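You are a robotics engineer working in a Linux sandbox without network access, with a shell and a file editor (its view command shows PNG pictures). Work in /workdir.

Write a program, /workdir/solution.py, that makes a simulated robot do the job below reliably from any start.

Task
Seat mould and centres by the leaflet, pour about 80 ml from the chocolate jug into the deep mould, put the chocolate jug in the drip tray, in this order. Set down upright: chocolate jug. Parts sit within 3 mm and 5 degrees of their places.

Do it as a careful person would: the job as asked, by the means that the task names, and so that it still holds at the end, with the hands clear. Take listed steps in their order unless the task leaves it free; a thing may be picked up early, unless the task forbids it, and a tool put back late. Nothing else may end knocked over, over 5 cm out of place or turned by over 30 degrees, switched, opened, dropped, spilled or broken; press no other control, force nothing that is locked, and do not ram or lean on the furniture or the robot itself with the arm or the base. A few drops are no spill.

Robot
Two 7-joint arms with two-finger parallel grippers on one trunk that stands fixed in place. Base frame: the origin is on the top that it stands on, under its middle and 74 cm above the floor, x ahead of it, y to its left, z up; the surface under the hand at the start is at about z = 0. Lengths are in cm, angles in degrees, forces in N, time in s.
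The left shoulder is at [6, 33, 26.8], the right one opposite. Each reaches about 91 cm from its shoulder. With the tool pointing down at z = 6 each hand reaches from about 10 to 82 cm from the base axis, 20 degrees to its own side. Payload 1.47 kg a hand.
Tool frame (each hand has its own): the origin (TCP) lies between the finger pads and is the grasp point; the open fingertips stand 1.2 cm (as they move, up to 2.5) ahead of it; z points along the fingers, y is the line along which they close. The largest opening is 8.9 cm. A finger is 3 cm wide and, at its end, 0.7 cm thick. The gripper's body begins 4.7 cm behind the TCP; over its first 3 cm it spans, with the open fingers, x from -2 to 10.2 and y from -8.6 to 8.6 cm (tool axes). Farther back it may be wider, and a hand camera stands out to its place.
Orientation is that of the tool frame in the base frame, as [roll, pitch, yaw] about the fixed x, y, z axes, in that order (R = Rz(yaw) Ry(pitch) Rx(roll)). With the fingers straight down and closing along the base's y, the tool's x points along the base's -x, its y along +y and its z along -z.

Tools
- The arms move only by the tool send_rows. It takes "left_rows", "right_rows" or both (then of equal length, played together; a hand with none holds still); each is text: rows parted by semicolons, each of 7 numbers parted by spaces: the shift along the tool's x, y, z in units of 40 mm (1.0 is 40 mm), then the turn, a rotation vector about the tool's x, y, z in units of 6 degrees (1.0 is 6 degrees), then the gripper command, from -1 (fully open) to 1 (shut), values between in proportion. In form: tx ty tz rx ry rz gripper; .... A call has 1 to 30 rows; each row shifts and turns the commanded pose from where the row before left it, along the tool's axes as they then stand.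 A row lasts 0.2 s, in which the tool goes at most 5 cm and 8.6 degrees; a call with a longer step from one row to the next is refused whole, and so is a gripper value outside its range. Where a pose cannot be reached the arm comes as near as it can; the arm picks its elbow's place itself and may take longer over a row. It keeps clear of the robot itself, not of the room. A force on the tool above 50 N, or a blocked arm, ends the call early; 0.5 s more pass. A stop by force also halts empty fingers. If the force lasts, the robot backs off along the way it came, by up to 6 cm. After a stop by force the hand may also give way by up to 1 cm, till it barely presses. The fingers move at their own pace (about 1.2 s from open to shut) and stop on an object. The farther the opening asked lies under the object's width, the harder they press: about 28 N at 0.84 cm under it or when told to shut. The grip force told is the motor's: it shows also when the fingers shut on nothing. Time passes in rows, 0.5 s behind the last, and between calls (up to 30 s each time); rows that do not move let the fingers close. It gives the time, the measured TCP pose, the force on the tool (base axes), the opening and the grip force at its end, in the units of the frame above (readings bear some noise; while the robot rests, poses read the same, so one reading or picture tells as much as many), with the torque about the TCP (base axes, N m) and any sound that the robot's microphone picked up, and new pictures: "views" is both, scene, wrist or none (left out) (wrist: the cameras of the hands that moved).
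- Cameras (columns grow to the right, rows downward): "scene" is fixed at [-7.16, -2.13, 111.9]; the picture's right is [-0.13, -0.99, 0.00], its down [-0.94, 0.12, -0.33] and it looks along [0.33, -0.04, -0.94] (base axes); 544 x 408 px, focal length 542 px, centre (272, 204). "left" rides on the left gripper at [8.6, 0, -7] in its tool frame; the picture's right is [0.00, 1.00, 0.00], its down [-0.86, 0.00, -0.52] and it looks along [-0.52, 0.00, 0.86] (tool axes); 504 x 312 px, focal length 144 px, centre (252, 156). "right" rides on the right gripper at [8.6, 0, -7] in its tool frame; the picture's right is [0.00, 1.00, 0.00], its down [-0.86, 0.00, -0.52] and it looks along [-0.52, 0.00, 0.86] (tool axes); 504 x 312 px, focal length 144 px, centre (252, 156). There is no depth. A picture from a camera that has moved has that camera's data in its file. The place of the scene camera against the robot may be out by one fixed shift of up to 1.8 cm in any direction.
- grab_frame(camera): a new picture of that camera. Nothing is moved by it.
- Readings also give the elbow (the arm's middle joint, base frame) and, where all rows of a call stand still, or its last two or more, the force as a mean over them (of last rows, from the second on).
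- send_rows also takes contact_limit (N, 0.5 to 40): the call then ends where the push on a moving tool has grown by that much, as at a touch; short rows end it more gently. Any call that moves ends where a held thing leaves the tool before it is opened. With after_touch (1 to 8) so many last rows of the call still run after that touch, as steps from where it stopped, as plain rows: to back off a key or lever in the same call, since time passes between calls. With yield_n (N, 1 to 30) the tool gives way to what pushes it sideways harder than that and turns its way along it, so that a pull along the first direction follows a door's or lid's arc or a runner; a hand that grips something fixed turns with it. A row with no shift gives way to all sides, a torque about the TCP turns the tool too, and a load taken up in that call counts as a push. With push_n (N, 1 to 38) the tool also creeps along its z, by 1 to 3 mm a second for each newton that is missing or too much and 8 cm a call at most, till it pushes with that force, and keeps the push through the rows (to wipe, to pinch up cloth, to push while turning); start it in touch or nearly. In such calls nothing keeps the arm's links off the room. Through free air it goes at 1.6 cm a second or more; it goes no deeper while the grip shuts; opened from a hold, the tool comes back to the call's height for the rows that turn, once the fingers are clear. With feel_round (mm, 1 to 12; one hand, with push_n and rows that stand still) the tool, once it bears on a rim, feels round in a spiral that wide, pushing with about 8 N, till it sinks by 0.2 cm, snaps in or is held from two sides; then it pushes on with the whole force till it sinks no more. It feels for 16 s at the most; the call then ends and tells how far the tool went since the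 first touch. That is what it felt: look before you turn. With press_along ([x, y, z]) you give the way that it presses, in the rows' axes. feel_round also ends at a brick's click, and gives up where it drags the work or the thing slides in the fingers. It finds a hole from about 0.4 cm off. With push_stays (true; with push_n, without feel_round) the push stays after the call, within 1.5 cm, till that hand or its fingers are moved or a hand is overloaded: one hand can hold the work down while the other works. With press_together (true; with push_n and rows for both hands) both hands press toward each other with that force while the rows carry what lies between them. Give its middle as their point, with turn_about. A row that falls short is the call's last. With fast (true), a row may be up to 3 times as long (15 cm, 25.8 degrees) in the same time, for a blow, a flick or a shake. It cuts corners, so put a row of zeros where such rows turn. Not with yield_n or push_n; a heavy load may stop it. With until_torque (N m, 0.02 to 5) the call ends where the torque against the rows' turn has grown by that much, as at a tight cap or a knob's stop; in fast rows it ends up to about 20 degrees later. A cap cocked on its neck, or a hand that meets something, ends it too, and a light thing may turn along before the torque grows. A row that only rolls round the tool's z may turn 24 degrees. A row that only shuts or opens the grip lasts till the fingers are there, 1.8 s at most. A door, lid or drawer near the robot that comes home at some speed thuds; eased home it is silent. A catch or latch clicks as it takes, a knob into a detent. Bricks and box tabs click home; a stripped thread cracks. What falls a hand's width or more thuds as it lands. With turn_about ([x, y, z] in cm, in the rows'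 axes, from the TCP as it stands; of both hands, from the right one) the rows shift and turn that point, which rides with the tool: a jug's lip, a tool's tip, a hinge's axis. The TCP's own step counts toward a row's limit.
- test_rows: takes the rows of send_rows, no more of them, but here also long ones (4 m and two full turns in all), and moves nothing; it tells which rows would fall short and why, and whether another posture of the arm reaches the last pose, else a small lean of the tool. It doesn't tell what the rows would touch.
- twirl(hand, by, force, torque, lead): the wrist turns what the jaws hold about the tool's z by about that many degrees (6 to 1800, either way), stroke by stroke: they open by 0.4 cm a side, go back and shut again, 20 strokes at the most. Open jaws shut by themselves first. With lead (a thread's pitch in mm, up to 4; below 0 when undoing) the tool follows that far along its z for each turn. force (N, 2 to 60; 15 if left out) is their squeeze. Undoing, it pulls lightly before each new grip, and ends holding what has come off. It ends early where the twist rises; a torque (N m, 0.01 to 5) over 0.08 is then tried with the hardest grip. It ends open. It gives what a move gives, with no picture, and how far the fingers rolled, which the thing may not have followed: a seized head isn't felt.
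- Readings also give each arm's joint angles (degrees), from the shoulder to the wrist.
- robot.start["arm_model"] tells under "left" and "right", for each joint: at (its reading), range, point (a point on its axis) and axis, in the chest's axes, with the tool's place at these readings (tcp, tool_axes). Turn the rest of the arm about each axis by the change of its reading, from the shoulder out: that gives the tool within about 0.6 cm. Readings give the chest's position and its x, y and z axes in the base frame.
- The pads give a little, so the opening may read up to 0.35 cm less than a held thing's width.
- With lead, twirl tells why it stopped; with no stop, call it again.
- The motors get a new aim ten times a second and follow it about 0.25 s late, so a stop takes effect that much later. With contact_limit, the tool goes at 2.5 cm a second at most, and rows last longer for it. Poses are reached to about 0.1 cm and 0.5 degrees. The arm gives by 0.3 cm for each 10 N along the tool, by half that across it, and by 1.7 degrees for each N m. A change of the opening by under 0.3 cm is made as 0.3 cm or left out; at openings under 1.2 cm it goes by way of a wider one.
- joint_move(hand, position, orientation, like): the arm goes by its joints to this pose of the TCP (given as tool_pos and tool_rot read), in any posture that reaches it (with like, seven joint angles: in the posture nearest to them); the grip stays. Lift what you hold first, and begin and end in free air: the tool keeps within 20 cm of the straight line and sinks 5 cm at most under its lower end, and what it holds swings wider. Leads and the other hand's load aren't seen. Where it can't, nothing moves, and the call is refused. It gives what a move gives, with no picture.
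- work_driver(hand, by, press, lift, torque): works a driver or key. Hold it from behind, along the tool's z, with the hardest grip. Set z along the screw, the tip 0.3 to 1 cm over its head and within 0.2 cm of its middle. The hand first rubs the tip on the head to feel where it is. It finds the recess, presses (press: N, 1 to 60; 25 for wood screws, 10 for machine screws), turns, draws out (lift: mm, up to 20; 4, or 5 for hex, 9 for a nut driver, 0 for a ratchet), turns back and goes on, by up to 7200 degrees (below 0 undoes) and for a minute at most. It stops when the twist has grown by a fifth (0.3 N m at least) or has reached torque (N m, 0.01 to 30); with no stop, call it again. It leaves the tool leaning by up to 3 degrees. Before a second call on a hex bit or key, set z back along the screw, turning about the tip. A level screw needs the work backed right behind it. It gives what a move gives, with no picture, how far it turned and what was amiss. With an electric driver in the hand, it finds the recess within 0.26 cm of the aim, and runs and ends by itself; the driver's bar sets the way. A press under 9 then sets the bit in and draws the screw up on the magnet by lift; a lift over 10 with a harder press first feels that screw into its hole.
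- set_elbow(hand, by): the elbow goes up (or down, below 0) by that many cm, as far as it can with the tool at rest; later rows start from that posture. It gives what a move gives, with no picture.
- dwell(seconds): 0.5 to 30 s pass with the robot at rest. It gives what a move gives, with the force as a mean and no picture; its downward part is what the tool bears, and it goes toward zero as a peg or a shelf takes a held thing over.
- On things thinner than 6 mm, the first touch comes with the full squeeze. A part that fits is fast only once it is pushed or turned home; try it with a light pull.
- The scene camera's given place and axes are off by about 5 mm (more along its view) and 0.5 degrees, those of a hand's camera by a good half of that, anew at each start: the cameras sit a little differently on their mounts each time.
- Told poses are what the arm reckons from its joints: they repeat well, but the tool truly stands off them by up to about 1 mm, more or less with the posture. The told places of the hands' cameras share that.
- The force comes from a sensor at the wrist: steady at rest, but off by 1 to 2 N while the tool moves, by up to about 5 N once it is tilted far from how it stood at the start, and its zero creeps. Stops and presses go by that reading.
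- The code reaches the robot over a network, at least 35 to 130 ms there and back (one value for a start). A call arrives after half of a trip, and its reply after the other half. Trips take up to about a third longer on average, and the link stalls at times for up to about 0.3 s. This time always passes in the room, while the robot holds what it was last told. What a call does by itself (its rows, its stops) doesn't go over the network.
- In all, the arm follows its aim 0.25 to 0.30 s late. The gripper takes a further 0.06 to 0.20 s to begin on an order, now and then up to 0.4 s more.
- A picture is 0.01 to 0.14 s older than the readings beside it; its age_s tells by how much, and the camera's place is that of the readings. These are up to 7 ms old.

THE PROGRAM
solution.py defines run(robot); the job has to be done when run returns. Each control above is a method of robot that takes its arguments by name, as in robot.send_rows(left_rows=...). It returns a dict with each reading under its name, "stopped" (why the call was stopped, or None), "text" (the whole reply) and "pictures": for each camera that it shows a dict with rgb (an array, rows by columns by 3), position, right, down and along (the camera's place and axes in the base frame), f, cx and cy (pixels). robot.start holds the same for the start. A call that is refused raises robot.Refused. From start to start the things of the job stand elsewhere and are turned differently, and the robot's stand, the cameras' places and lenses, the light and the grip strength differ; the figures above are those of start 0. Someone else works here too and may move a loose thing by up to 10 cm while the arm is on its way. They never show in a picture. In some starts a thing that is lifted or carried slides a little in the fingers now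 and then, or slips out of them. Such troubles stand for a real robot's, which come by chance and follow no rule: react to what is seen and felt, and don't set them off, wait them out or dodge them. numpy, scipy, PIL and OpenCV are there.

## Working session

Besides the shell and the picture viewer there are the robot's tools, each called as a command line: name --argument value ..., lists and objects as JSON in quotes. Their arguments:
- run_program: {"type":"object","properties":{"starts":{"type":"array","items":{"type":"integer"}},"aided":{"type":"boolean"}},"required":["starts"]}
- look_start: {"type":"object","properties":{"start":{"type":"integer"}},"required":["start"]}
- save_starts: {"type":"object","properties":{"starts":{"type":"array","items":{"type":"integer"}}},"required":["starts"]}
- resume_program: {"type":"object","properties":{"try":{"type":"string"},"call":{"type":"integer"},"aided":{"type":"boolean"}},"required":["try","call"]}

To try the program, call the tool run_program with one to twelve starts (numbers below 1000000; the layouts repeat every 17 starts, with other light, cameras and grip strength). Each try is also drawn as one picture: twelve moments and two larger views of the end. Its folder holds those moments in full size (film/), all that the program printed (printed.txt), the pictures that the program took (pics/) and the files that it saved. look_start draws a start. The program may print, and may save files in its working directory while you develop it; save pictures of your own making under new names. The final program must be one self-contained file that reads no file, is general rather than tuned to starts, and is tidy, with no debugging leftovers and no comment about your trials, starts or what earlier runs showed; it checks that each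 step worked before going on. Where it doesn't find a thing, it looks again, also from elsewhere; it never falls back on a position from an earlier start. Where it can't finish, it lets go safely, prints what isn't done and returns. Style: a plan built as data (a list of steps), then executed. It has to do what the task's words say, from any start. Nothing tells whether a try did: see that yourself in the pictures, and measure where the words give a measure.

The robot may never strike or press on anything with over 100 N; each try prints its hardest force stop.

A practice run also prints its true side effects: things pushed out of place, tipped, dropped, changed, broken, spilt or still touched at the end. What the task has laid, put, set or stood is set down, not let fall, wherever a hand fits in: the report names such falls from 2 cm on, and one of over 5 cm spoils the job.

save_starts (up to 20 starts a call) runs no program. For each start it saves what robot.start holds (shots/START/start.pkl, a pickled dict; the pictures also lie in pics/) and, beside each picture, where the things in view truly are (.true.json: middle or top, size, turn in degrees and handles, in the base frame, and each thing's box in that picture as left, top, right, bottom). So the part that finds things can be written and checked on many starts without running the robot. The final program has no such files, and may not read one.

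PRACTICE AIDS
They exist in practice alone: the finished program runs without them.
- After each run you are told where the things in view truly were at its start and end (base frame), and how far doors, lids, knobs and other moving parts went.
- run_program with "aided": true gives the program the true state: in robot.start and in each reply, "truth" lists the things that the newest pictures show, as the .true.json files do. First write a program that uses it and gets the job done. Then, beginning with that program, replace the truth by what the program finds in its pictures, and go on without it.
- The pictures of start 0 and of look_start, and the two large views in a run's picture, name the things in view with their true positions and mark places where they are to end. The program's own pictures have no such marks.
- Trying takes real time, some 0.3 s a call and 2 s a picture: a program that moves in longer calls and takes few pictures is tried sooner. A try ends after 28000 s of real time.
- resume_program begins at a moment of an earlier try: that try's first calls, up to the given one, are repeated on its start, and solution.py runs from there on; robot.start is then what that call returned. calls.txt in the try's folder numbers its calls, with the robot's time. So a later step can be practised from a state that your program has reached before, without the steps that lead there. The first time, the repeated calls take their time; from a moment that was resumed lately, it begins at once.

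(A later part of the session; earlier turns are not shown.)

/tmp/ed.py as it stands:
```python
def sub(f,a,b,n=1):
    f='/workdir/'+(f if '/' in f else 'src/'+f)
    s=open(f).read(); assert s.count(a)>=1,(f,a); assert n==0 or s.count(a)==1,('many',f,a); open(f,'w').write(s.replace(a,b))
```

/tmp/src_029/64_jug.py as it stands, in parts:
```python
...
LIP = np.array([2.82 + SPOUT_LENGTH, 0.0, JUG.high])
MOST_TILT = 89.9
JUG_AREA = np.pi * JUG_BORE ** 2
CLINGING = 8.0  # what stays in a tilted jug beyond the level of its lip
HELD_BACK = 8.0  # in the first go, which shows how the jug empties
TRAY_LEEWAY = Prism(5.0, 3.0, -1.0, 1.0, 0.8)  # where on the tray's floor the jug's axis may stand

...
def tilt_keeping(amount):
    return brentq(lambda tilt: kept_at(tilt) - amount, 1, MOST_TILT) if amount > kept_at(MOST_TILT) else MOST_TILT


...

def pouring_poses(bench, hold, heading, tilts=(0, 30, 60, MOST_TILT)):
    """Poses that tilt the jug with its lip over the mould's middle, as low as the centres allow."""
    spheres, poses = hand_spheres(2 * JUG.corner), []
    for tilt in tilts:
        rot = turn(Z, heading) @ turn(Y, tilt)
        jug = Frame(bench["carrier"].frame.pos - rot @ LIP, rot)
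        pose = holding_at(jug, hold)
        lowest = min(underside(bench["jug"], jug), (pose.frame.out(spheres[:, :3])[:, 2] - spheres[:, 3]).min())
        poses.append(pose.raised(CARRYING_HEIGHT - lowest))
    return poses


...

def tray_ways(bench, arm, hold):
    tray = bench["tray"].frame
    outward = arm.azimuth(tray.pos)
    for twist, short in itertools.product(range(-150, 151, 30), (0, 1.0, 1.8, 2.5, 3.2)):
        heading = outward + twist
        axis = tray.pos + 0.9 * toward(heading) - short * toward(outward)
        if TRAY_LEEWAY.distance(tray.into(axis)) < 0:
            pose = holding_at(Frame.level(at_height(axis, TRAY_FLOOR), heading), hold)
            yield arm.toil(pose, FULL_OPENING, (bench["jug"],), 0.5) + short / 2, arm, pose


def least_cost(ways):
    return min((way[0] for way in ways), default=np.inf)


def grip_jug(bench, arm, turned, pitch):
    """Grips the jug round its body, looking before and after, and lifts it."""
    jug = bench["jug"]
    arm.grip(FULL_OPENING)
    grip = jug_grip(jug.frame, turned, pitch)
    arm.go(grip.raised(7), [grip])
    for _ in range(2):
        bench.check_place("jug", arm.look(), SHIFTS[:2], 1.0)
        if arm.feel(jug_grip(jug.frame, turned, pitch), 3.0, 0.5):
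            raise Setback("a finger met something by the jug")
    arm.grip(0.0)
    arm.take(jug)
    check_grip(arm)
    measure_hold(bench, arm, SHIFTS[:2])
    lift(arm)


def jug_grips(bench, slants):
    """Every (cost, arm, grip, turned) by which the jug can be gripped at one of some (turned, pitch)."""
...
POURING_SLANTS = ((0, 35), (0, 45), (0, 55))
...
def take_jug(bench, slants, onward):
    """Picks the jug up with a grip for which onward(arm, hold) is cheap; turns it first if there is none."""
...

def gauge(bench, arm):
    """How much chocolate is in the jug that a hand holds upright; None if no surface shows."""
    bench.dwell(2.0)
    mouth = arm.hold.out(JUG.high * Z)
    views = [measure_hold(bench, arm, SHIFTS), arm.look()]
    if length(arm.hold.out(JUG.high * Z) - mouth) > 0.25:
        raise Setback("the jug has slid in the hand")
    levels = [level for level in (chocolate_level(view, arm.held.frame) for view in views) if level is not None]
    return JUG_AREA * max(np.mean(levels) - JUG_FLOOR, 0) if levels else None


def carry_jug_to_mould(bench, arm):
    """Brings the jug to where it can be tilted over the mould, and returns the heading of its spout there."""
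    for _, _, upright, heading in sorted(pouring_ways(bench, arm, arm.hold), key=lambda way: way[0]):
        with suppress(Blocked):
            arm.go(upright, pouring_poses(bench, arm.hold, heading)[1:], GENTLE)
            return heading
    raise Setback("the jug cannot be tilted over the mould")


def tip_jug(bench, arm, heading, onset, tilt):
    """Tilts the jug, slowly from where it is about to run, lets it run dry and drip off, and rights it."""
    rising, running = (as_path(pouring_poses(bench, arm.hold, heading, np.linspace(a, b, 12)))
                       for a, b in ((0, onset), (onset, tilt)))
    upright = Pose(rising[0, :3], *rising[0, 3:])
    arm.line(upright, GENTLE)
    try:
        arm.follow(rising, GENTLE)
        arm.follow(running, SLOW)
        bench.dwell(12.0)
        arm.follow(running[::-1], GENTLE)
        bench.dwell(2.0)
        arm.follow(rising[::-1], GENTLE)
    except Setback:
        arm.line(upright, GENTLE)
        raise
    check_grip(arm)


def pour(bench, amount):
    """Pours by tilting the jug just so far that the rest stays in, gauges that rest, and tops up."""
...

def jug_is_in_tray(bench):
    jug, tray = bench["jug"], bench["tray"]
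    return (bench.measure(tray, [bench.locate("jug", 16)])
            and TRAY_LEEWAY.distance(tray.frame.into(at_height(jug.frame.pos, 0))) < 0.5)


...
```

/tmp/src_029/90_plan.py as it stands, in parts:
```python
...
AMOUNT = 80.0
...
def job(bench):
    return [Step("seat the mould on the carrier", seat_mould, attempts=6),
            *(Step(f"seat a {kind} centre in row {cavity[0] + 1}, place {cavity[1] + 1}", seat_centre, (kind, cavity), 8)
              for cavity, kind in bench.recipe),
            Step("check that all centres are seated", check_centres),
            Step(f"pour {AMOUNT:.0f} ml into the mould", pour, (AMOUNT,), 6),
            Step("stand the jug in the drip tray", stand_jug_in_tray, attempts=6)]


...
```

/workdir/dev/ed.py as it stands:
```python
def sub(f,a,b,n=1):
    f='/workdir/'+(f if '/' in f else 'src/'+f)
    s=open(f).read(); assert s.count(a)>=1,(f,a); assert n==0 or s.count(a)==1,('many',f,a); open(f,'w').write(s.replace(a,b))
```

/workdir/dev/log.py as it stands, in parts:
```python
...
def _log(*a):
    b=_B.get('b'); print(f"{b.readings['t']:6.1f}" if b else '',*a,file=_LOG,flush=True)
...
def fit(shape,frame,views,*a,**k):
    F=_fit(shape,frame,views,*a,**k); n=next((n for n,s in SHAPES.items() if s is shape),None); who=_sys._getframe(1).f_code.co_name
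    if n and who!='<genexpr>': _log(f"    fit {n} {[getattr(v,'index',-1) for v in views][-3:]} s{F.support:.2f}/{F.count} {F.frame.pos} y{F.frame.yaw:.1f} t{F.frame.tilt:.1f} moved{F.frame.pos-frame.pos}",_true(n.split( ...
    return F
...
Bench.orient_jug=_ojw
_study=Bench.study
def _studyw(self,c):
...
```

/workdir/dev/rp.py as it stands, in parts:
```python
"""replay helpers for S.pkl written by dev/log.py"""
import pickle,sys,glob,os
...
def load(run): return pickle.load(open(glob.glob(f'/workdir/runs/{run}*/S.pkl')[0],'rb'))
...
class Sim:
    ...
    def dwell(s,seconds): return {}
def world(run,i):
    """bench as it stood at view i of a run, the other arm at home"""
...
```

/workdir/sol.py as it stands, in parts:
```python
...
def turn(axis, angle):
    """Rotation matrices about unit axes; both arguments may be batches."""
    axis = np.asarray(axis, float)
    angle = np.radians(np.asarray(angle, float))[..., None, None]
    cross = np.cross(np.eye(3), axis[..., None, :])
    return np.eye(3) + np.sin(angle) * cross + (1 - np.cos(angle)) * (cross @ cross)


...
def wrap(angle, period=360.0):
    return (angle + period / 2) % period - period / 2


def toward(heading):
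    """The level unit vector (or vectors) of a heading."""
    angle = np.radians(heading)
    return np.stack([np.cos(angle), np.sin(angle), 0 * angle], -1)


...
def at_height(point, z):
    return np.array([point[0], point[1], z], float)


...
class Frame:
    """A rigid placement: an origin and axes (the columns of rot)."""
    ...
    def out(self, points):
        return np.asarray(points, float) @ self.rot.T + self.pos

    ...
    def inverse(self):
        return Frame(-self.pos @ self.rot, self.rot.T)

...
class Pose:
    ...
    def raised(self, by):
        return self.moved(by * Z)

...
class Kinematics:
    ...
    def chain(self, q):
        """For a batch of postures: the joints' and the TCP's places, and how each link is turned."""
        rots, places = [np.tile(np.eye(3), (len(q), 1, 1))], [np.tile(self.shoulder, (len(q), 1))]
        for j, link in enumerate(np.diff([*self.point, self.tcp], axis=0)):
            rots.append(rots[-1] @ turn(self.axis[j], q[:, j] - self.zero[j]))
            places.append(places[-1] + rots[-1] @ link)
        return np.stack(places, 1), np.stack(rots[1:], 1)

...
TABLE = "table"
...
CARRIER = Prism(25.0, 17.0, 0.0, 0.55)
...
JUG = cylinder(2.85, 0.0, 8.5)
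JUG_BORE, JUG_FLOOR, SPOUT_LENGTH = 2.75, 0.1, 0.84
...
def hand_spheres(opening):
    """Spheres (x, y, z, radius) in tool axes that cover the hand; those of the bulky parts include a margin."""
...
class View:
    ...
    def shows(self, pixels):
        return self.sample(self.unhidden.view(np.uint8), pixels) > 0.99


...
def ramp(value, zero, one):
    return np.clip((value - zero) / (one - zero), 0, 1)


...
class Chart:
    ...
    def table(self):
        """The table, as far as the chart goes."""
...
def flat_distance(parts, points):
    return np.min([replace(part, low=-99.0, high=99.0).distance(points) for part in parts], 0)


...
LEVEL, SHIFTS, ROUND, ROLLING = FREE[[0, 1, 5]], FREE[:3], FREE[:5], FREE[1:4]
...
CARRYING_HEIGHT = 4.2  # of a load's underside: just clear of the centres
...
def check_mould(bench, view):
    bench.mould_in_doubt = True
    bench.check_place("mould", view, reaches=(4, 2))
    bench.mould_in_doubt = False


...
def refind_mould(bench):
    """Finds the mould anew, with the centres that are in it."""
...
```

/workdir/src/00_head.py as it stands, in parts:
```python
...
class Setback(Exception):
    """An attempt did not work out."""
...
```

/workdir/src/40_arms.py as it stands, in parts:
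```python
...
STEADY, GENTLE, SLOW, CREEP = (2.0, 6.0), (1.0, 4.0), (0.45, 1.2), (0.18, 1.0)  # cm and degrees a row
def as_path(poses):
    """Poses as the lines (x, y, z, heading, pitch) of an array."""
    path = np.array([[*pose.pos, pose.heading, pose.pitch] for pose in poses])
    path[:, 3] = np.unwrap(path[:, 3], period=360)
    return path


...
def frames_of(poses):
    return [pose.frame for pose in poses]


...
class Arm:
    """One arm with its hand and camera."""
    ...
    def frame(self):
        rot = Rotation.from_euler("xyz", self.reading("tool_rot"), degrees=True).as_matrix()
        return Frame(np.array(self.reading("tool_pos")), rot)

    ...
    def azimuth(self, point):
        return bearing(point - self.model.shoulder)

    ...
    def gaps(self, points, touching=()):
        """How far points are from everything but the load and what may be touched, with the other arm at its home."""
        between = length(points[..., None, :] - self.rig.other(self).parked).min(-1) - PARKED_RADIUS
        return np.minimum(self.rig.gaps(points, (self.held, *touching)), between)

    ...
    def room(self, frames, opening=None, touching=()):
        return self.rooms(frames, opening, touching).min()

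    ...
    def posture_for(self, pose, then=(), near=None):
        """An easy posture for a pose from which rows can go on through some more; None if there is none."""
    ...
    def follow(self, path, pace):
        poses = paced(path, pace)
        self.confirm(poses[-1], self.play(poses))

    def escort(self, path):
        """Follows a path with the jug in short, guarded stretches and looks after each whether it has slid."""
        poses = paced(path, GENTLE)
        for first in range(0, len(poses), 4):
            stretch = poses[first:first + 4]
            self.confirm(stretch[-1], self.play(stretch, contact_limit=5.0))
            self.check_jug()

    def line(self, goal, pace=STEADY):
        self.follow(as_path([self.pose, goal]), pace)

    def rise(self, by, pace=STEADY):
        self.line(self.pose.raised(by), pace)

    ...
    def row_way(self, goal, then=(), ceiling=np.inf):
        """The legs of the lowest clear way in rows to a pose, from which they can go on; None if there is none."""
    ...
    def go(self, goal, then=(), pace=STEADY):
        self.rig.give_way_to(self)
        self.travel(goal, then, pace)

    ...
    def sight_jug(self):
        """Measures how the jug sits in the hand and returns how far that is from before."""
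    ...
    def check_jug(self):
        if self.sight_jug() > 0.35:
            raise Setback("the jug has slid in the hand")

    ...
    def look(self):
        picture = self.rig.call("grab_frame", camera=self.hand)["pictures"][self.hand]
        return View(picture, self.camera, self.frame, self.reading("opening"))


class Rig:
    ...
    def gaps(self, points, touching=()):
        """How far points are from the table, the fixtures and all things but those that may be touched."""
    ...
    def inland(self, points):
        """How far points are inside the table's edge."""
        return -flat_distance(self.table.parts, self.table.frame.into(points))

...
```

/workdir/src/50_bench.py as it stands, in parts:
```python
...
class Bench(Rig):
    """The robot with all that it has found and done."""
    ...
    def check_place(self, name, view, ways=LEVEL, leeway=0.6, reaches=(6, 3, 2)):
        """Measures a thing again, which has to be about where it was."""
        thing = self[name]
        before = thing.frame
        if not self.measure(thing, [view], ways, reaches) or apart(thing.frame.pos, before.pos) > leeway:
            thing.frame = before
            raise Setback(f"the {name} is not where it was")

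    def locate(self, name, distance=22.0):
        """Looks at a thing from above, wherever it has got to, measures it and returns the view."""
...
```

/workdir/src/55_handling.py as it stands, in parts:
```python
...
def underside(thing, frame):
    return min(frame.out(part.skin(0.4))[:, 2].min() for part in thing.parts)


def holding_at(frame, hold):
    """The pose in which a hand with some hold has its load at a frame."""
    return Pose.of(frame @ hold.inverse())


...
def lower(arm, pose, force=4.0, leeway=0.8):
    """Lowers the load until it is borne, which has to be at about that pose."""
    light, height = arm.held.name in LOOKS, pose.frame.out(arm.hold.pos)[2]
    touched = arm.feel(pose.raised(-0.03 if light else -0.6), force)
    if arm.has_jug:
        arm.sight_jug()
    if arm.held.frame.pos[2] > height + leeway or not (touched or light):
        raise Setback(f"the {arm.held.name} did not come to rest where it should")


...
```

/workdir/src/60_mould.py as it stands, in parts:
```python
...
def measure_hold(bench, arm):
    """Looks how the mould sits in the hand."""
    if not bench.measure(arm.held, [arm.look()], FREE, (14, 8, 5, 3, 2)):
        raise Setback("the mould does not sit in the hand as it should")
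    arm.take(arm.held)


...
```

```bash
cd /workdir && ./py - <<'E'
from ed import sub
f='64_jug.py'
sub(f,'''CLINGING = 8.0  # what stays in a tilted jug beyond the level of its lip
HELD_BACK = 8.0  # in the first go, which shows how the jug empties
''','''CLINGING = 12.5  # what stays in a tilted jug beyond the level of its lip
''')
s=open('src/'+f).read()
a=s.index('def pouring_poses'); b=s.index('def tray_ways')
s=s[:a]+'''def pouring_poses(bench, hold, heading, tilts=(0, 10, 25, 40, 65, MOST_TILT)):
    """Poses that tilt the jug from beside the carrier, its lip coming over the middle as low as the centres allow."""
    carrier, spheres, poses = bench["carrier"].frame, hand_spheres(2 * JUG.corner), []
    aside = brentq(lambda by: flat_distance([CARRIER], -by * toward(heading - carrier.yaw)) - 4.5, 0, 30) - LIP[0]
    for tilt in tilts:
        rot = turn(Z, heading) @ turn(Y, tilt)
        jug = Frame(carrier.pos - aside * ramp(tilt, 40, 10) * toward(heading) - rot @ LIP, rot)
        pose = holding_at(jug, hold)
        lowest = min(underside(bench["jug"], jug), (pose.frame.out(spheres[:, :3])[:, 2] - spheres[:, 3]).min())
        poses.append(pose.raised(CARRYING_HEIGHT - lowest))
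    return poses


def pouring_ways(bench, arm, hold):
    """Every (cost, heading, poses) of tilting the jug; it had best set out from above the bare table."""
    jug = bench["jug"]
    for twist in range(-120, 121, 20):
        heading = arm.azimuth(bench["carrier"].frame.pos) + twist
        poses = pouring_poses(bench, hold, heading)
        below = at_height(poses[0].frame.out(hold.pos), 0.5)
        if arm.room(frames_of(poses), 2 * JUG.corner, (jug,)) > 0.8 and bench.inland(below) > 4:
            effort = arm.effort(poses[0], poses[-1])
            if effort < np.inf and arm.posture_for(poses[0], poses[1:]) is not None:
                twisting = abs(arm.twist(poses[0]) - arm.twist(holding_at(jug.frame, hold))) / 200
                yield effort + twisting + ramp(bench.gaps(below, (TABLE, jug)), 4.5, 2.5), heading, poses


'''+s[b:]
a=s.index('def gauge'); b=s.index('def jug_is_in_tray')
s=s[:a]+'''def gauge(bench, arm):
    """How much chocolate is in the jug that a hand holds upright; None if no surface shows."""
    bench.dwell(2.0)
    for _ in range(2):
        arm.check_jug()
    levels = [level for level in itertools.starmap(chocolate_level, arm.sightings[-6:]) if level is not None]
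    return JUG_AREA * max(np.median(levels) - JUG_FLOOR, 0) if levels else None


def carry_jug_to_mould(bench, arm):
    """Brings the jug to the carrier's side, for choice by a low way, and returns the heading of its spout there."""
    ways = [way[1:] for way in sorted(pouring_ways(bench, arm, arm.hold), key=lambda way: way[0])]
    low_ways = ((heading, poses) for heading, poses in ways[:5] if arm.row_way(poses[0], poses[1:], 12))
    for heading, poses in itertools.chain(low_ways, ways):
        with suppress(Blocked):
            arm.go(poses[0], poses[1:])
            return heading
    raise Setback("the jug cannot be tilted over the mould")


def tip_jug(bench, arm, heading, onset, tilt):
    """Tilts the jug, slowly from where it is about to run, lets it run dry and drip off, and rights it."""
    rising, running = (pouring_poses(bench, arm.hold, heading, np.linspace(a, b, 12))
                       for a, b in ((0, onset), (onset, tilt)))
    arm.line(rising[0], GENTLE)
    try:
        arm.escort(as_path(rising))
        arm.follow(as_path(running), SLOW)
        bench.dwell(12.0)
        arm.follow(as_path(running[::-1]), GENTLE)
        bench.dwell(2.0)
        arm.escort(as_path(rising[::-1]))
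    except Setback:
        arm.rise(max(CARRYING_HEIGHT + 1 - underside(arm.held, arm.held.frame), 0), GENTLE)
        arm.line(rising[0].raised(max(CARRYING_HEIGHT - underside(arm.held, rising[0].frame @ arm.hold), 0)), GENTLE)
        raise
    finally:
        arm.sightings = []


def pour(bench, amount):
    """Pours by tilting the jug just so far that the rest stays in, gauges that rest, and tops up if need be."""
    if bench.first_fill is not None:
        bench.locate("carrier", 26)
    elif bench.mould_in_doubt:
        refind_mould(bench)
    bench.locate("tray", 20)
    arm = take_jug(bench, POURING_SLANTS, lambda arm, hold: least_cost(pouring_ways(bench, arm, hold))
                   + min(least_cost(tray_ways(bench, arm, hold)), 4))
    heading = carry_jug_to_mould(bench, arm)
    if bench.first_fill is None:
        check_mould(bench, arm.look())
        bench.first_fill = gauge(bench, arm)
    if bench.first_fill is None:
        raise Setback("no chocolate shows in the jug")
    rest = max(bench.first_fill - amount, 0)
    for farther, leeway in ((0, 7), (3, 20)):
        bench.check_place("carrier", arm.look())
        tip_jug(bench, arm, heading, tilt_keeping(bench.first_fill) - 8, min(tilt_keeping(rest) + farther, MOST_TILT))
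        left = gauge(bench, arm)
        if farther if left is None else left < rest + leeway:
            return
    raise Setback("too little has run out of the jug")


'''+s[b:]
open('src/'+f,'w').write(s)
sub(f,'''    measure_hold(bench, arm, SHIFTS[:2])
''','''    arm.sight_jug()
''')
sub('90_plan.py','pour, (AMOUNT,), 6)','pour, (AMOUNT,), 10)')
sub('90_plan.py','stand_jug_in_tray, attempts=6)','stand_jug_in_tray, attempts=10)')
E
./py - <<'E'
s=open('dev/log.py').read()
s=s.replace("_study=Bench.study","""_sj=Arm.sight_jug
def _sjw(self):
    global slid_jug
    keep=slid_jug; got=[]
    def sj(*a): got.append(keep(*a)); return got[-1]
    slid_jug=sj; f0=self.held.frame
    try: return _sj(self)
    finally:
        slid_jug=keep
        if got: F=got[-1]; t=[t for t in _B.get('truth') or [] if 'jug' in t['name']]; _log(f"    sight s{F.support:.2f}/{F.count} {F.frame.pos} t{F.frame.tilt:.0f} moved{F.frame.pos-f0.pos}", t and f"true {np.array(t[0].get('centre',t[0].get('top')))} t{t[0].get('tilt')}")
Arm.sight_jug=_sjw
_study=Bench.study""")
s=s.replace("if n and who!='<genexpr>'","if n and who not in('<genexpr>','slid_jug')")
open('dev/log.py','w').write(s)
E
./build.sh && ./py - <<'E'
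from rp import *
import time,re
for run in ['029_start207','029_start208','029_start209','029_start210','029_start211','029_start212','029_start213','029_start214']:
    S=load(run); last=-1
    for l in open(glob.glob(f'runs/{run}*')[0]+'/log.txt'):
        m=re.search(r'look (\d+)',l)
        if m: last=int(m[1])
        if 'STEP' in l and 'pour' in l: break
    b,a,s=world(run,last); jug=b['jug'].frame
    t=time.time(); out=[]
    for toil,arm,grip,turned in jug_grips(b,POURING_SLANTS):
        hold=grip.frame.inverse()@jug
        w=sorted(pouring_ways(b,arm,hold),key=lambda w:w[0])
        out.append(f"{arm.hand[0]}{grip.pitch} toil{toil:.1f} n{len(w)} "+(f"c{w[0][0]:.1f} h{wrap(w[0][1]):.0f} at{w[0][2][0].pos[:2].round()}" if w else ''))
    print(run,'jug',jug.pos[:2].round(),round(jug.yaw),'carrier',b['carrier'].frame.pos[:2].round(),round(b['carrier'].frame.yaw),f'{time.time()-t:.1f}s'); print('   ',' | '.join(out))
E
```

```text
029_start207 jug [ 24. -27.] -56 carrier [30. -1.] 95 1.6s
    l35 toil0.2 n6 c1.5 h-136 at[42. 11.] | l45 toil1.7 n4 c1.6 h-156 at[42.  4.] | r35 toil3.6 n6 c1.8 h113 at[ 37. -18.] | r45 toil3.4 n5 c2.0 h153 at[43. -8.]
029_start208 jug [ 24. -22.] -56 carrier [42.  3.] 73 3.2s
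    l35 toil0.4 n9 c1.2 h20 at[27. -3.] | l45 toil1.5 n6 c1.3 h60 at[ 33. -12.] | r35 toil3.2 n11 c0.7 h-35 at[31. 11.] | r45 toil2.8 n7 c1.0 h-55 at[32. 16.]
029_start209 jug [68. -0.] 80 carrier [ 48. -15.] 166 1.5s
    r35 toil0.3 n10 c1.0 h83 at[ 46. -28.] | r45 toil0.6 n9 c1.2 h103 at[ 51. -29.]
029_start210 jug [ 23. -30.] 24 carrier [26. -9.] 163 0.0s
    
029_start211 jug [ 30. -26.] -104 carrier [33. -1.] 106 1.8s
    l35 toil0.4 n6 c1.2 h-132 at[43. 11.] | l45 toil0.8 n6 c1.3 h-152 at[44.  6.] | r35 toil2.1 n7 c1.1 h-69 at[27. 15.] | r45 toil2.3 n6 c1.8 h-69 at[27. 15.]
029_start212 jug [72. -8.] -64 carrier [51. -1.] 69 2.4s
    l35 toil0.2 n5 c1.1 h-97 at[53. 16.] | l45 toil0.4 n5 c1.4 h43 at[ 37. -14.] | r35 toil0.7 n7 c0.6 h-45 at[41.  9.] | r45 toil1.0 n10 c0.8 h-45 at[41.  9.]
029_start213 jug [ 26. -20.] -176 carrier [28.  4.] 168 2.6s
    l35 toil0.8 n6 c1.0 h-132 at[38. 15.] | l45 toil0.9 n5 c1.2 h-152 at[45. 13.] | r35 toil2.8 n5 c1.0 h159 at[44. -2.] | r45 toil2.8 n5 c1.1 h159 at[44. -2.]
029_start214 jug [ 22. -17.] 104 carrier [30.  8.] 94 2.1s
    l35 toil3.3 n6 c1.3 h74 at[ 25. -10.] | r35 toil3.1 n6 c1.0 h119 at[39. -9.] | r45 toil2.9 n5 c1.1 h139 at[44. -4.]
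```

```bash
cd /workdir && ./py - <<'E'
from ed import sub
f='64_jug.py'
s=open('src/'+f).read()
a=s.index('    for farther, leeway in'); b=s.index('def jug_is_in_tray')
s=s[:a]+'''    onset, tilt = tilt_keeping(bench.first_fill) - 8, tilt_keeping(rest)
    tip_jug(bench, arm, heading, onset, tilt)
    left = gauge(bench, arm)
    if left is None or left > rest + 7:
        tip_jug(bench, arm, heading, onset, min(tilt + 3, MOST_TILT))
        left = gauge(bench, arm)
    if left is not None and left > rest + 20:
        raise Setback("too little has run out of the jug")


'''+s[b:]
open('src/'+f,'w').write(s)
sub(f,'''    rising, running = (pouring''','''    bench.check_place("carrier", arm.look())
    rising, running = (pouring''')
E
./py dev/mkres.py 029_start212 pour
```

```text
029_start212 call 382
```

resume_program --try "029_start212" --call 382 --aided true

```text
start 212: the program ran to its end; ended at 830 s after 130 calls; force stops 0; side effects: none; picture: runs/035_start212/film.png
truly, at the start (base frame, cm): steel carrier middle [50.8, -1.1, 0.7], turned -110.0 degrees; deep mould middle [79.9, 11.4, 3.0], turned -5.0 degrees; marshmallow centre middle [8.8, -3.0, 1.3], turned -146.0 degrees; biscuit centre middle [7.2, 13.6, 1.0], turned 143.0 degrees; marzipan centre middle [13.0, 17.8, 1.0], turned 89.0 degrees; biscuit centre middle [17.1, 4.4, 1.8], turned -28.0 degrees; marzipan centre middle [24.2, 25.0, 1.0], turned 109.0 degrees; marshmallow centre middle [17.5, -12.7, 1.0], turned 77.0 degrees; marshmallow centre middle [23.6, -0.2, 1.8], turned 0.0 degrees; marzipan centre middle [21.4, 17.2, 1.0], turned -101.0 degrees; biscuit centre middle [21.0, 4.7, 1.8], turned -86.0 degrees; marzipan centre middle [28.9, 7.8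, 1.8], turned 46.0 degrees; biscuit centre middle [33.8, 9.9, 1.0], turned 33.0 degrees; marshmallow centre middle [29.1, -10.7, 1.0], turned 99.0 degrees; chocolate jug middle [70.6, -6.1, 4.3], turned 108.0 degrees; drip tray top [90.9, -11.1, 0.4], turned 29.0 degrees
truly, at the end (base frame, cm): steel carrier middle [50.8, -1.1, 0.7], turned -110.0 degrees; deep mould middle [50.8, -1.1, 1.5], turned -110.0 degrees; marshmallow centre middle [51.7, -8.7, 1.9], turned -167.0 degrees; biscuit centre middle [56.6, 4.1, 1.9], turned -167.0 degrees; marzipan centre middle [54.9, -0.2, 1.9], turned 31.0 degrees; biscuit centre middle [53.3, -4.4, 1.9], turned -73.0 degrees; marzipan centre middle [53.3, 5.3, 1.9], turned 79.0 degrees; marshmallow centre middle [51.5, 1.1, 1.9], turned 122.0 degrees; marshmallow centre middle [49.9, -3.2, 1.9], turned 30.0 degrees; marzipan centre middle [48.5, -7.4, 1.9], turned -147.0 degrees; biscuit centre middle [48.3, 2.4, 1.9], turned -116.0 degrees; marzipan centre middle [46.7, -1.9, 1.9], turned 16.0 degrees; biscuit centre middle [45.1, -6.3, 1.9], turned 18.0 degrees; marshmallow centre middle [49.7, 6.7, 1.9], turned 130.0 degrees; chocolate jug middle [90.0, -12.0, 4.7], turned -14.0 degrees; leaflet middle [62.9, 32.0, 13.3], turned -6.0 degrees
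All done.
```

```bash
cd /workdir && cut -c1-170 runs/035_start212/log.txt | grep -v "look [0-9]" | sed -n 1,170p
```

```text
 629.5 STEP pour 80 ml into the mould (call 0)
 630.9   #1 joint r [42.88  4.9  22.45] h-21 p26 q[68, -1, -17, 126, -33, 37, 99] o2.69 g0.1 F[-0.1, -0.2, -0.5]   
 633.6   #2 joint r [ 83.36 -13.16  31.12] h14 p40 q[12, 41, 4, 63, -5, 36, 3] o2.69 g0.0 F[0.1, -0.6, -0.4]   
 634.8   #3 joint r [ 81.86 -13.4   10.45] h14 p25 q[12, 56, 4, 62, -5, 37, 2] o2.69 g0.2 F[-0.5, 0.0, -0.4]   
 634.8     fit tray [0] s1.00/80 [ 90.87 -11.21   0.  ] y28.4 t0.0 moved[-0.23 -0.21  0.  ] true [ 90.9 -11.1   0.4] y29.0 tNone d[-0.03 -0.11]
 637.1   #5 joint r [ 83.44 -13.02  31.03] h14 p40 q[12, 41, 4, 62, -5, 37, 3] o2.69 g0.1 F[0.0, -0.5, -0.5]   
 638.6   #6 joint r [65.42 -9.75 31.97] h21 p25 q[20, 12, 2, 96, 0, 46, 0] o2.69 g0.0 F[-0.1, -0.4, 0.1]   
 640.5   #7 joint r [ 64.77 -10.18  15.44] h21 p10 q[20, 28, 2, 95, -1, 47, 1] o2.69 g0.1 F[0.1, -0.3, 0.3]   
 640.5     fit jug [1] s0.97/160 [71.23 -7.78  0.  ] y-73.0 t0.0 moved[-0.27  0.12  0.  ] true [70.6 -6.1  4.3] y108.0 t0 d[ 0.63 -1.68]
 640.5     fit jug [1] s0.97/160 [71.23 -7.78  0.  ] y-73.0 t0.0 moved[-0.  0.  0.] true [70.6 -6.1  4.3] y108.0 t0 d[ 0.63 -1.68]
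 640.5     oriented [71.23 -7.78  0.  ] -73 true [70.6 -6.1  4.3] y108.0 t0 d[ 0.63 -1.68]
 644.4   #9 send_ l [48.   33.   37.01] h-0 p10 q o8.84 g0.0 F[-0.2, -0.3, -0.1]   grip<grip_jug<take_jug
 647.0   #10 joint r [ 48.03 -32.93  36.96] h0 p10 q[1, -19, 0, 116, 0, 73, 0] o2.69 g0.2 F[0.0, -0.3, 0.1]   
 649.3   #11 joint l [71.22 -7.83 13.52] h-73 p35 q[17, 52, 16, 67, 20, 40, -62] o8.84 g0.1 F[-0.4, -1.0, 0.2]   
 649.3     fit jug [2] s0.94/160 [70.99 -7.82  0.  ] y-73.0 t0.0 moved[-0.25 -0.04  0.  ] true [70.6 -6.1  4.3] y108.0 t0 d[ 0.39 -1.72]
 653.9   #13 send_ l [71.06 -7.79  6.56] h-73 p35 q o8.84 g0.1 F[-0.3, -1.1, 0.4]   play<feel<grip_jug
 653.9     fit jug [3] s0.86/121 [71.   -7.81  0.  ] y-73.0 t0.0 moved[0.02 0.02 0.  ] true [70.6 -6.1  4.3] y108.0 t0 d[ 0.4  -1.71]
 655.3   #15 send_ l [70.99 -7.85  6.5 ] h-73 p35 q o8.84 g0.0 F[-0.1, -0.9, 0.3]   play<feel<grip_jug
 657.5   #16 send_ l [70.99 -7.85  6.5 ] h-73 p35 q o5.56 g27.3 F[0.0, -1.0, 0.6]   grip<grip_jug<take_jug
 657.5     sight s0.96/123 [70.97 -7.83  0.06] t0 moved[-0.03 -0.02  0.06] true [70.6 -6.2  4.3] t0
 659.0   #18 send_ l [70.97 -7.76  9.03] h-73 p35 q o5.56 g27.2 F[-0.3, -0.9, -1.8]   play<follow<line
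 662.1   #19 send_ l [70.33 -4.01  9.21] h-75 p35 q o5.56 g27.5 F[-0.3, -0.9, -1.6]   play<escort<travel
 662.1     sight s0.95/123 [70.3  -4.02  2.77] t0 moved[ 0.   -0.01  0.01] true [70.  -2.3  7. ] t0
 664.7   #21 send_ l [69.46 -0.08  9.36] h-77 p35 q o5.56 g27.3 F[-0.2, -0.6, -1.7]   play<escort<travel
 664.7     sight s0.96/127 [69.45 -0.13  2.93] t0 moved[ 0.02 -0.05  0.01] true [69.2  1.6  7.1] t0
 667.2   #23 send_ l [68.17  3.44  9.62] h-79 p35 q o5.56 g27.9 F[-0.2, -1.0, -1.8]   play<escort<travel
 667.2     sight s0.96/126 [68.13  3.4   3.21] t0 moved[-0.    0.03  0.02] true [67.9  5.2  7.4] t0
 669.7   #25 send_ l [66.28  6.86  9.84] h-82 p35 q o5.56 g27.7 F[-0.3, -0.8, -1.5]   play<escort<travel
 669.7     sight s0.96/126 [66.26  6.83  3.39] t0 moved[ 0.01  0.   -0.04] true [66.1  8.6  7.6] t0
 672.2   #27 send_ l [63.71  9.73  9.99] h-85 p35 q o5.56 g27.3 F[-0.1, -1.1, -1.7]   play<escort<travel
 672.2     sight s0.89/126 [63.7   9.72  3.57] t0 moved[-0.01 -0.01  0.03] true [63.7 11.5  7.8] t0
 674.8   #29 send_ l [60.75 12.18 10.21] h-89 p35 q o5.56 g27.9 F[-0.2, -0.9, -2.0]   play<escort<travel
 674.8     sight s0.88/125 [60.73 12.17  3.8 ] t0 moved[-0.02 -0.    0.01] true [60.8 13.9  8. ] t0
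 677.3   #31 send_ l [57.36 14.12 10.42] h-92 p35 q o5.56 g27.8 F[-0.2, -0.9, -1.6]   play<escort<travel
 677.3     sight s0.91/125 [57.33 14.09  4.02] t0 moved[0.02 0.01 0.  ] true [57.5 15.8  8.2] t0
 679.9   #33 send_ l [53.82 15.9  10.61] h-96 p35 q o5.56 g27.5 F[-0.3, -1.0, -2.0]   play<escort<travel
 679.9     sight s0.88/125 [53.81 15.91  4.18] t0 moved[ 0.01  0.02 -0.03] true [54.1 17.6  8.4] t0
 681.2   #35 send_ l [53.08 16.27 10.68] h-97 p35 q o5.56 g27.8 F[-0.3, -0.8, -1.8]   play<escort<travel
 681.2     sight s0.85/127 [53.02 16.26  4.23] t0 moved[-0.04 -0.01 -0.01] true [53.3 18.   8.4] t0
 681.2     fit mould [14] s0.89/204 [50.56 -1.16  0.55] y69.4 t0.0 moved[-0.23 -0.15  0.  ] true [50.8 -1.1  1.5] y-110.0 t0 d[-0.24 -0.06]
 684.2   #38 dwell l [53.1  16.27 10.65] h-97 p35 q o5.56 g28.0 F[-0.2, -0.9, -1.9]   
 684.2     sight s0.86/125 [53.04 16.26  4.24] t0 moved[0.   0.   0.04] true [53.3 18.   8.4] t0
 684.2     sight s0.86/125 [53.04 16.26  4.24] t0 moved[ 0.  0. -0.] true [53.3 18.   8.4] t0
 684.2     chocolate_level 4.188821914318699
 684.2     chocolate_level 4.199368104126823
 684.2     chocolate_level 4.198750611622648
 684.2     chocolate_level 4.212347843422708
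 684.2     chocolate_level 4.178641970854331
 684.2     chocolate_level 4.192756907827001
 684.2     gauge 97.30812378863617
 684.2     tilt_keeping 60.570208824316595
 684.2     tilt_keeping 85.8677345552634
 684.2     fit carrier [17] s0.99/87 [50.6  -1.19  0.  ] y69.4 t0.0 moved[-0.23 -0.17  0.  ] true [50.8 -1.1  0.7] y-110.0 t0 d[-0.2  -0.09]
 686.9   #42 send_ l [52.85 16.15 10.59] h-97 p35 q o5.56 g27.4 F[-0.3, -0.8, -1.6]   play<follow<line
 688.7   #43 send_ l [52.63 14.93 11.15] h-98 p22 q o5.56 g28.0 F[-0.4, -0.9, -2.0]   play<escort<tip_jug
 688.7     sight s0.95/124 [52.83 16.42  4.89] t13 moved[ 0.04  0.02 -0.03] true [53.  17.1  9.4] t13
 691.3   #45 send_ l [52.19 10.96 11.19] h-97 p13 q o5.56 g27.7 F[0.0, -0.6, -1.7]   play<escort<tip_jug
 691.3     sight s0.90/125 [52.45 13.45  5.23] t23 moved[-0.    0.04 -0.01] true [52.5 13.4  9.7] t22
 693.8   #47 send_ l [51.68  7.1  11.18] h-97 p4 q o5.56 g27.6 F[-0.1, -0.6, -1.9]   play<escort<tip_jug
 693.8     TRUTH marshmallow centre [49.9 -3.2  1.9] 0 -> [51.7 -8.7  1.9] 0
 693.8     TRUTH marzipan centre [46.7 -1.9  1.9] 0 -> [48.5 -7.4  1.9] 0
 693.8     sight s0.87/124 [52.11 10.42  5.68] t31 moved[ 0.01 -0.03  0.02] true [52.1  9.7 10.1] t31
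 696.3   #49 send_ l [51.17  3.29 10.9 ] h-97 p-5 q o5.56 g28.1 F[0.1, -0.5, -2.0]   play<escort<tip_jug
 696.3     sight s0.88/125 [51.65  7.47  5.99] t40 moved[-0.01  0.04 -0.01] true [51.6  6.  10.2] t40
 697.9   #51 send_ l [51.15  2.65 10.34] h-97 p-18 q o5.56 g27.3 F[0.0, -0.6, -1.7]   play<escort<tip_jug
 697.9     sight s0.85/122 [51.8   7.79  6.5 ] t53 moved[ 0.01 -0.01  0.02] true [51.6  5.5 10.3] t53
 704.5   #53 send_ l [50.84  1.15  9.27] h-97 p-51 q o5.56 g27.1 F[0.1, -0.2, -1.5]   play<follow<tip_jug
 717.1   #54 dwell l [50.85  1.16  9.28] h-97 p-51 q o5.56 g27.8 F[0.1, -0.1, -1.2]   
 719.8   #55 send_ l [51.18  2.62 10.34] h-98 p-18 q o5.56 g26.9 F[0.3, -0.2, -0.7]   play<follow<tip_jug
 722.4   #56 dwell l [51.19  2.64 10.32] h-98 p-18 q o5.56 g27.0 F[0.0, -0.6, -1.0]   
 724.1   #57 send_ l [51.26  4.15 11.04] h-97 p-2 q o5.56 g26.9 F[0.0, -0.5, -1.0]   play<escort<tip_jug
 724.1     sight s0.88/124 [51.77  8.07  5.93] t37 moved[-0.    0.   -0.02] true [51.7  6.9 10.3] t37
 726.7   #59 send_ l [51.84  8.05 11.22] h-97 p6 q o5.56 g27.3 F[-0.1, -0.8, -1.2]   play<escort<tip_jug
 726.7     sight s0.86/125 [52.21 11.16  5.59] t29 moved[-0.01 -0.04 -0.  ] true [52.2 10.6 10. ] t29
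 729.3   #61 send_ l [52.3  11.97 11.12] h-97 p15 q o5.56 g27.4 F[-0.4, -0.6, -1.1]   play<escort<tip_jug
 729.3     sight s0.88/126 [52.53 14.15  5.07] t20 moved[-0.02 -0.02 -0.  ] true [52.6 14.3  9.6] t20
 731.8   #63 send_ l [52.75 15.81 11.07] h-97 p24 q o5.56 g26.7 F[-0.4, -0.6, -1.0]   play<escort<tip_jug
 731.8     sight s0.92/126 [52.93 17.03  4.73] t11 moved[ 0.01 -0.01 -0.03] true [53.1 17.9  9.2] t11
 733.5   #65 send_ l [52.85 16.19 10.59] h-97 p35 q o5.56 g27.6 F[-0.2, -0.8, -0.9]   play<escort<tip_jug
 733.5     TRUTH marshmallow centre [49.9 -3.2  1.9] 0 -> [51.7 -8.7  1.9] 0
 733.5     TRUTH marzipan centre [46.7 -1.9  1.9] 0 -> [48.5 -7.4  1.9] 0
 733.5     sight s0.85/128 [52.78 16.13  4.13] t1 moved[-0.   -0.02  0.  ] true [53.1 17.9  8.3] t1
 736.2   #67 dwell l [52.85 16.19 10.6 ] h-97 p35 q o5.56 g27.1 F[-0.1, -0.8, -1.0]   
 736.2     sight s0.86/127 [52.78 16.15  4.13] t1 moved[ 0.    0.01 -0.01] true [53.1 17.9  8.3] t1
 736.2     sight s0.86/127 [52.78 16.15  4.13] t1 moved[-0. -0. -0.] true [53.1 17.9  8.3] t1
 736.2     chocolate_level 0.4959634696239911
 736.2     chocolate_level 0.49649559484470623
 736.2     gauge 9.413737893745797
 736.2 STEP stand the jug in the drip tray (call 69)
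 736.2     sight s0.86/127 [52.78 16.15  4.13] t1 moved[ 0. -0.  0.] true [53.1 17.9  8.3] t1
 738.6   #71 send_ l [52.71 16.19  9.05] h-97 p35 q o5.56 g27.4 F[-0.2, -1.0, -1.0]   play<escort<travel
 738.6     sight s0.92/126 [52.72 16.21  2.61] t0 moved[0.02 0.04 0.03] true [53.  17.9  6.8] t0
 742.0   #73 send_ l [52.92 16.2   6.49] h-97 p35 q o5.56 g27.5 F[-0.5, -0.9, 0.7] stopped in row 14 (left hand): TOUCH  play<feel<lower
 742.0     sight s0.96/125 [52.91 16.22  0.03] t0 moved[-0.01  0.   -0.02] true [53.2 17.9  4.3] t0
 743.6   #75 send_ l [52.92 16.2   6.48] h-97 p35 q o8.88 g0.0 F[-0.3, -0.8, 0.4]   grip<let_go<set_down
 746.3   #76 send_ l [52.91 16.17 14.46] h-97 p35 q o8.88 g0.0 F[-0.2, -0.9, 0.1]   play<follow<line
 749.6   #77 joint l [47.98 32.98 37.03] h-0 p10 q[-5, -19, 4, 116, 2, 73, -2] o8.88 g0.1 F[-0.2, -0.6, 0.2]   
 752.7   #78 joint r [ 81.15 -13.69  10.42] h14 p25 q[14, 54, 1, 66, -1, 35, 1] o2.69 g0.1 F[0.2, -0.4, -0.4]   
 752.7     fit tray [33] s1.00/80 [ 90.89 -11.19   0.  ] y28.5 t0.0 moved[0.02 0.02 0.  ] true [ 90.9 -11.1   0.4] y29.0 tNone d[-0.01 -0.09]
 756.3   #80 joint r [ 48.07 -32.93  36.98] h0 p10 q[1, -19, 0, 116, 0, 73, 0] o2.69 g0.2 F[0.3, -0.4, 0.0]   
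 758.0   #81 joint l [46.06 18.61 15.41] h-20 p10 q[18, -9, 2, 143, 0, 36, 0] o8.88 g0.1 F[0.0, -0.6, 0.4]   
 758.0     TRUTH marshmallow centre [49.9 -3.2  1.9] 0 -> [51.7 -8.7  1.9] 0
 758.0     fit jug [34] s0.94/160 [52.84 16.13  0.03] y-97.9 t0.0 moved[-0.07 -0.1   0.  ] true [53.2 17.9  4.3] y84.0 t0 d[-0.36 -1.77]
 758.0     fit jug [34] s0.94/160 [52.84 16.13  0.  ] y-97.9 t0.0 moved[-0.  0.  0.] true [53.2 17.9  4.3] y84.0 t0 d[-0.36 -1.77]
 758.0     oriented [52.84 16.13  0.  ] -98 true [53.2 17.9  4.3] y84.0 t0 d[-0.36 -1.77]
 765.3   #83 send_ r [ 48.07 -32.94  36.97] h0 p10 q o8.88 g0.1 F[0.2, -0.6, 0.0]   grip<grip_jug<take_jug
 766.9   #84 joint l [47.96 33.07 37.04] h0 p10 q[0, -19, 0, 116, 0, 73, 0] o8.88 g0.1 F[-0.1, -0.7, -0.1]   
 769.5   #85 joint r [52.86 16.24 13.45] h112 p35 q[20, 43, 24, 82, 23, 50, -89] o8.88 g0.0 F[0.4, -0.4, 0.3]   
 769.5     fit jug [35] s0.93/160 [52.99 16.05  0.  ] y-97.9 t0.0 moved[ 0.16 -0.08  0.  ] true [53.2 17.9  4.3] y84.0 t0 d[-0.21 -1.85]
 774.1   #87 send_ r [52.94 15.96  6.55] h112 p35 q o8.88 g0.0 F[0.3, -0.6, 0.6]   play<feel<grip_jug
 774.1     fit jug [36] s0.66/141 [52.98 16.09  0.  ] y-97.9 t0.0 moved[-0.01  0.03  0.  ] true [53.2 17.9  4.3] y84.0 t0 d[-0.22 -1.81]
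 775.6   #89 send_ r [53.04 16.12  6.49] h112 p35 q o8.88 g0.1 F[0.4, -0.5, 0.5]   play<feel<grip_jug
 777.8   #90 send_ r [53.05 16.12  6.51] h112 p35 q o5.61 g27.3 F[0.3, -0.7, 0.8]   grip<grip_jug<take_jug
 777.8     sight s0.90/147 [52.88 16.07  0.1 ] t0 moved[-0.11 -0.01  0.1 ] true [53.1 17.9  4.3] t0
 779.3   #92 send_ r [52.97 16.09  8.97] h112 p35 q o5.61 g27.3 F[0.3, -0.7, -0.7]   play<follow<line
 781.8   #93 send_ r [53.   16.11 11.04] h112 p35 q o5.61 g27.0 F[0.4, -0.5, -0.7]   play<escort<travel
 781.8     sight s0.86/146 [52.88 16.04  4.61] t0 moved[ 0.01 -0.04 -0.02] true [53.  17.9  8.8] t0
 784.3   #95 send_ r [56.08 13.55 10.91] h103 p35 q o5.61 g26.7 F[0.2, -0.4, -0.5]   play<escort<travel
 784.3     sight s0.87/146 [55.9  13.5   4.48] t0 moved[ 0.01  0.02 -0.01] true [56.4 15.3  8.6] t0
 786.9   #97 send_ r [59.23 11.14 11.06] h93 p35 q o5.61 g27.3 F[0.0, -0.7, -0.7]   play<escort<travel
 786.9     sight s0.87/146 [59.1  11.13  4.65] t0 moved[0.04 0.01 0.03] true [59.8 12.8  8.8] t0
 789.5   #99 send_ r [62.44  8.74 11.02] h84 p35 q o5.61 g27.7 F[0.0, -0.7, -0.6]   play<escort<travel
 789.5     sight s0.88/146 [62.24  8.72  4.56] t0 moved[-0.03 -0.03 -0.05] true [63.3 10.2  8.7] t0
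 792.1   #101 send_ r [65.55  6.28 11.02] h75 p35 q o5.61 g26.6 F[0.3, -0.3, -0.8]   play<escort<travel
 792.1     sight s0.87/147 [65.36  6.3   4.52] t0 moved[-0.03  0.02 -0.04] true [66.6  7.6  8.7] t0
 794.6   #103 send_ r [68.6   3.79 11.  ] h67 p35 q o5.61 g27.1 F[0.1, -0.6, -0.9]   play<escort<travel
 794.6     sight s0.89/146 [68.43  3.81  4.57] t0 moved[ 0.02 -0.03  0.06] true [69.8  5.   8.7] t0
 797.2   #105 send_ r [71.83  1.34 10.95] h58 p35 q o5.61 g27.0 F[-0.1, -0.6, -1.1]   play<escort<travel
 797.2     sight s0.89/144 [71.65  1.4   4.51] t0 moved[-0.   -0.01 -0.  ] true [73.2  2.3  8.7] t0
 799.8   #107 send_ r [75.   -1.18 11.02] h49 p35 q o5.61 g27.1 F[-0.1, -1.3, -1.5]   play<escort<travel
 799.8     sight s0.86/146 [74.87 -1.11  4.54] t0 moved[ 0.03  0.01 -0.04] true [76.5 -0.5  8.7] t0
 802.4   #109 send_ r [78.09 -3.55 11.11] h41 p35 q o5.61 g27.2 F[0.0, -0.6, -1.2]   play<escort<travel
 802.4     sight s0.88/146 [77.99 -3.46  4.68] t0 moved[ 0.01 -0.01  0.04] true [79.7 -3.1  8.8] t0
 805.0   #111 send_ r [81.21 -6.05 10.97] h33 p35 q o5.61 g26.9 F[0.0, -0.5, -1.5]   play<escort<travel
 805.0     sight s0.88/143 [81.06 -5.99  4.53] t0 moved[-0.06 -0.02 -0.01] true [82.8 -5.8  8.7] t0
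 807.6   #113 send_ r [84.34 -8.54 10.96] h24 p35 q o5.61 g27.1 F[0.0, -0.6, -1.7]   play<escort<travel
 807.6     sight s0.87/143 [84.24 -8.48  4.53] t0 moved[ 0.04 -0.03  0.  ] true [86.  -8.6  8.7] t0
 810.1   #115 send_ r [ 87.6  -10.94  11.03] h16 p35 q o5.61 g26.9 F[0.1, -0.6, -1.8]   play<escort<travel
 810.1     sight s0.80/143 [ 87.49 -10.84   4.63] t0 moved[-0.    0.02  0.03] true [ 89.3 -11.3   8.7] t0
 811.6   #117 send_ r [ 88.26 -11.62  10.98] h14 p35 q o5.61 g27.4 F[0.1, -0.8, -1.7]   play<escort<travel
 811.6     sight s0.78/144 [ 88.21 -11.53   4.57] t0 moved[ 0.01 -0.03 -0.01] true [ 89.9 -12.1   8.7] t0
 813.4   #119 send_ r [ 88.29 -11.54   9.03] h14 p35 q o5.61 g27.4 F[-0.1, -0.6, -1.5]   play<escort<travel
 813.4     sight s0.82/146 [ 88.2  -11.45   2.58] t0 moved[ 0.02  0.01 -0.03] true [ 90.  -12.    6.7] t0
 816.9   #121 send_ r [ 88.38 -11.56   6.96] h14 p35 q o5.61 g27.0 F[-0.2, -0.6, -0.1] stopped in row 14 (right hand): TOUCH  play<feel<lower
 816.9     sight s0.81/141 [ 88.24 -11.48   0.52] t0 moved[-0.07 -0.01  0.  ] true [ 90.  -12.    4.7] t0
 818.5   #123 send_ r [ 88.38 -11.56   6.95] h14 p35 q o8.88 g0.0 F[-0.1, -0.5, -0.6]   grip<let_go<set_down
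 821.1   #124 send_ r [ 88.32 -11.51  14.94] h14 p35 q o8.88 g0.0 F[0.1, -0.5, -0.6]   play<follow<line
 822.5   #125 joint r [ 88.49 -11.55  37.47] h14 p50 q[19, 60, -18, 27, 20, 44, -4] o8.88 g0.0 F[-0.5, -1.1, -1.3]   
 824.4   #126 joint r [ 80.46 -13.43  33.42] h14 p40 q[15, 32, 0, 72, 0, 35, 1] o8.88 g0.1 F[0.1, -0.5, -0.7]   
 826.3   #127 joint r [ 79.53 -13.77  13.3 ] h15 p25 q[14, 47, 0, 72, 0, 35, 0] o8.88 g0.1 F[0.2, -0.4, -0.4]   
 826.3     fit jug [53] s0.64/160 [ 88.38 -11.62   0.52] y156.1 t0.0 moved[-0.26 -0.14  0.  ] true [ 90.  -12.    4.7] y-14.0 t0 d[-1.62  0.38]
 826.3     fit jug [53] s0.61/160 [ 88.43 -11.62   0.4 ] y156.1 t0.0 moved[ 0.05 -0.    0.  ] true [ 90.  -12.    4.7] y-14.0 t0 d[-1.57  0.38]
 826.3     oriented [ 88.44 -11.62   0.4 ] 166 true [ 90.  -12.    4.7] y-14.0 t0 d[-1.56  0.38]
 826.3     fit tray [53] s1.00/76 [ 90.91 -11.18   0.  ] y28.6 t0.0 moved[0.02 0.01 0.  ] true [ 90.9 -11.1   0.4] y29.0 tNone d[ 0.01 -0.08]
 826.3 STEP take the hands clear (call 128)
 830.1   #129 joint r [ 48.06 -32.99  36.97] h0 p10 q[0, -19, 0, 116, 0, 73, 0] o8.88 g0.1 F[0.1, -0.4, -0.2]   
```

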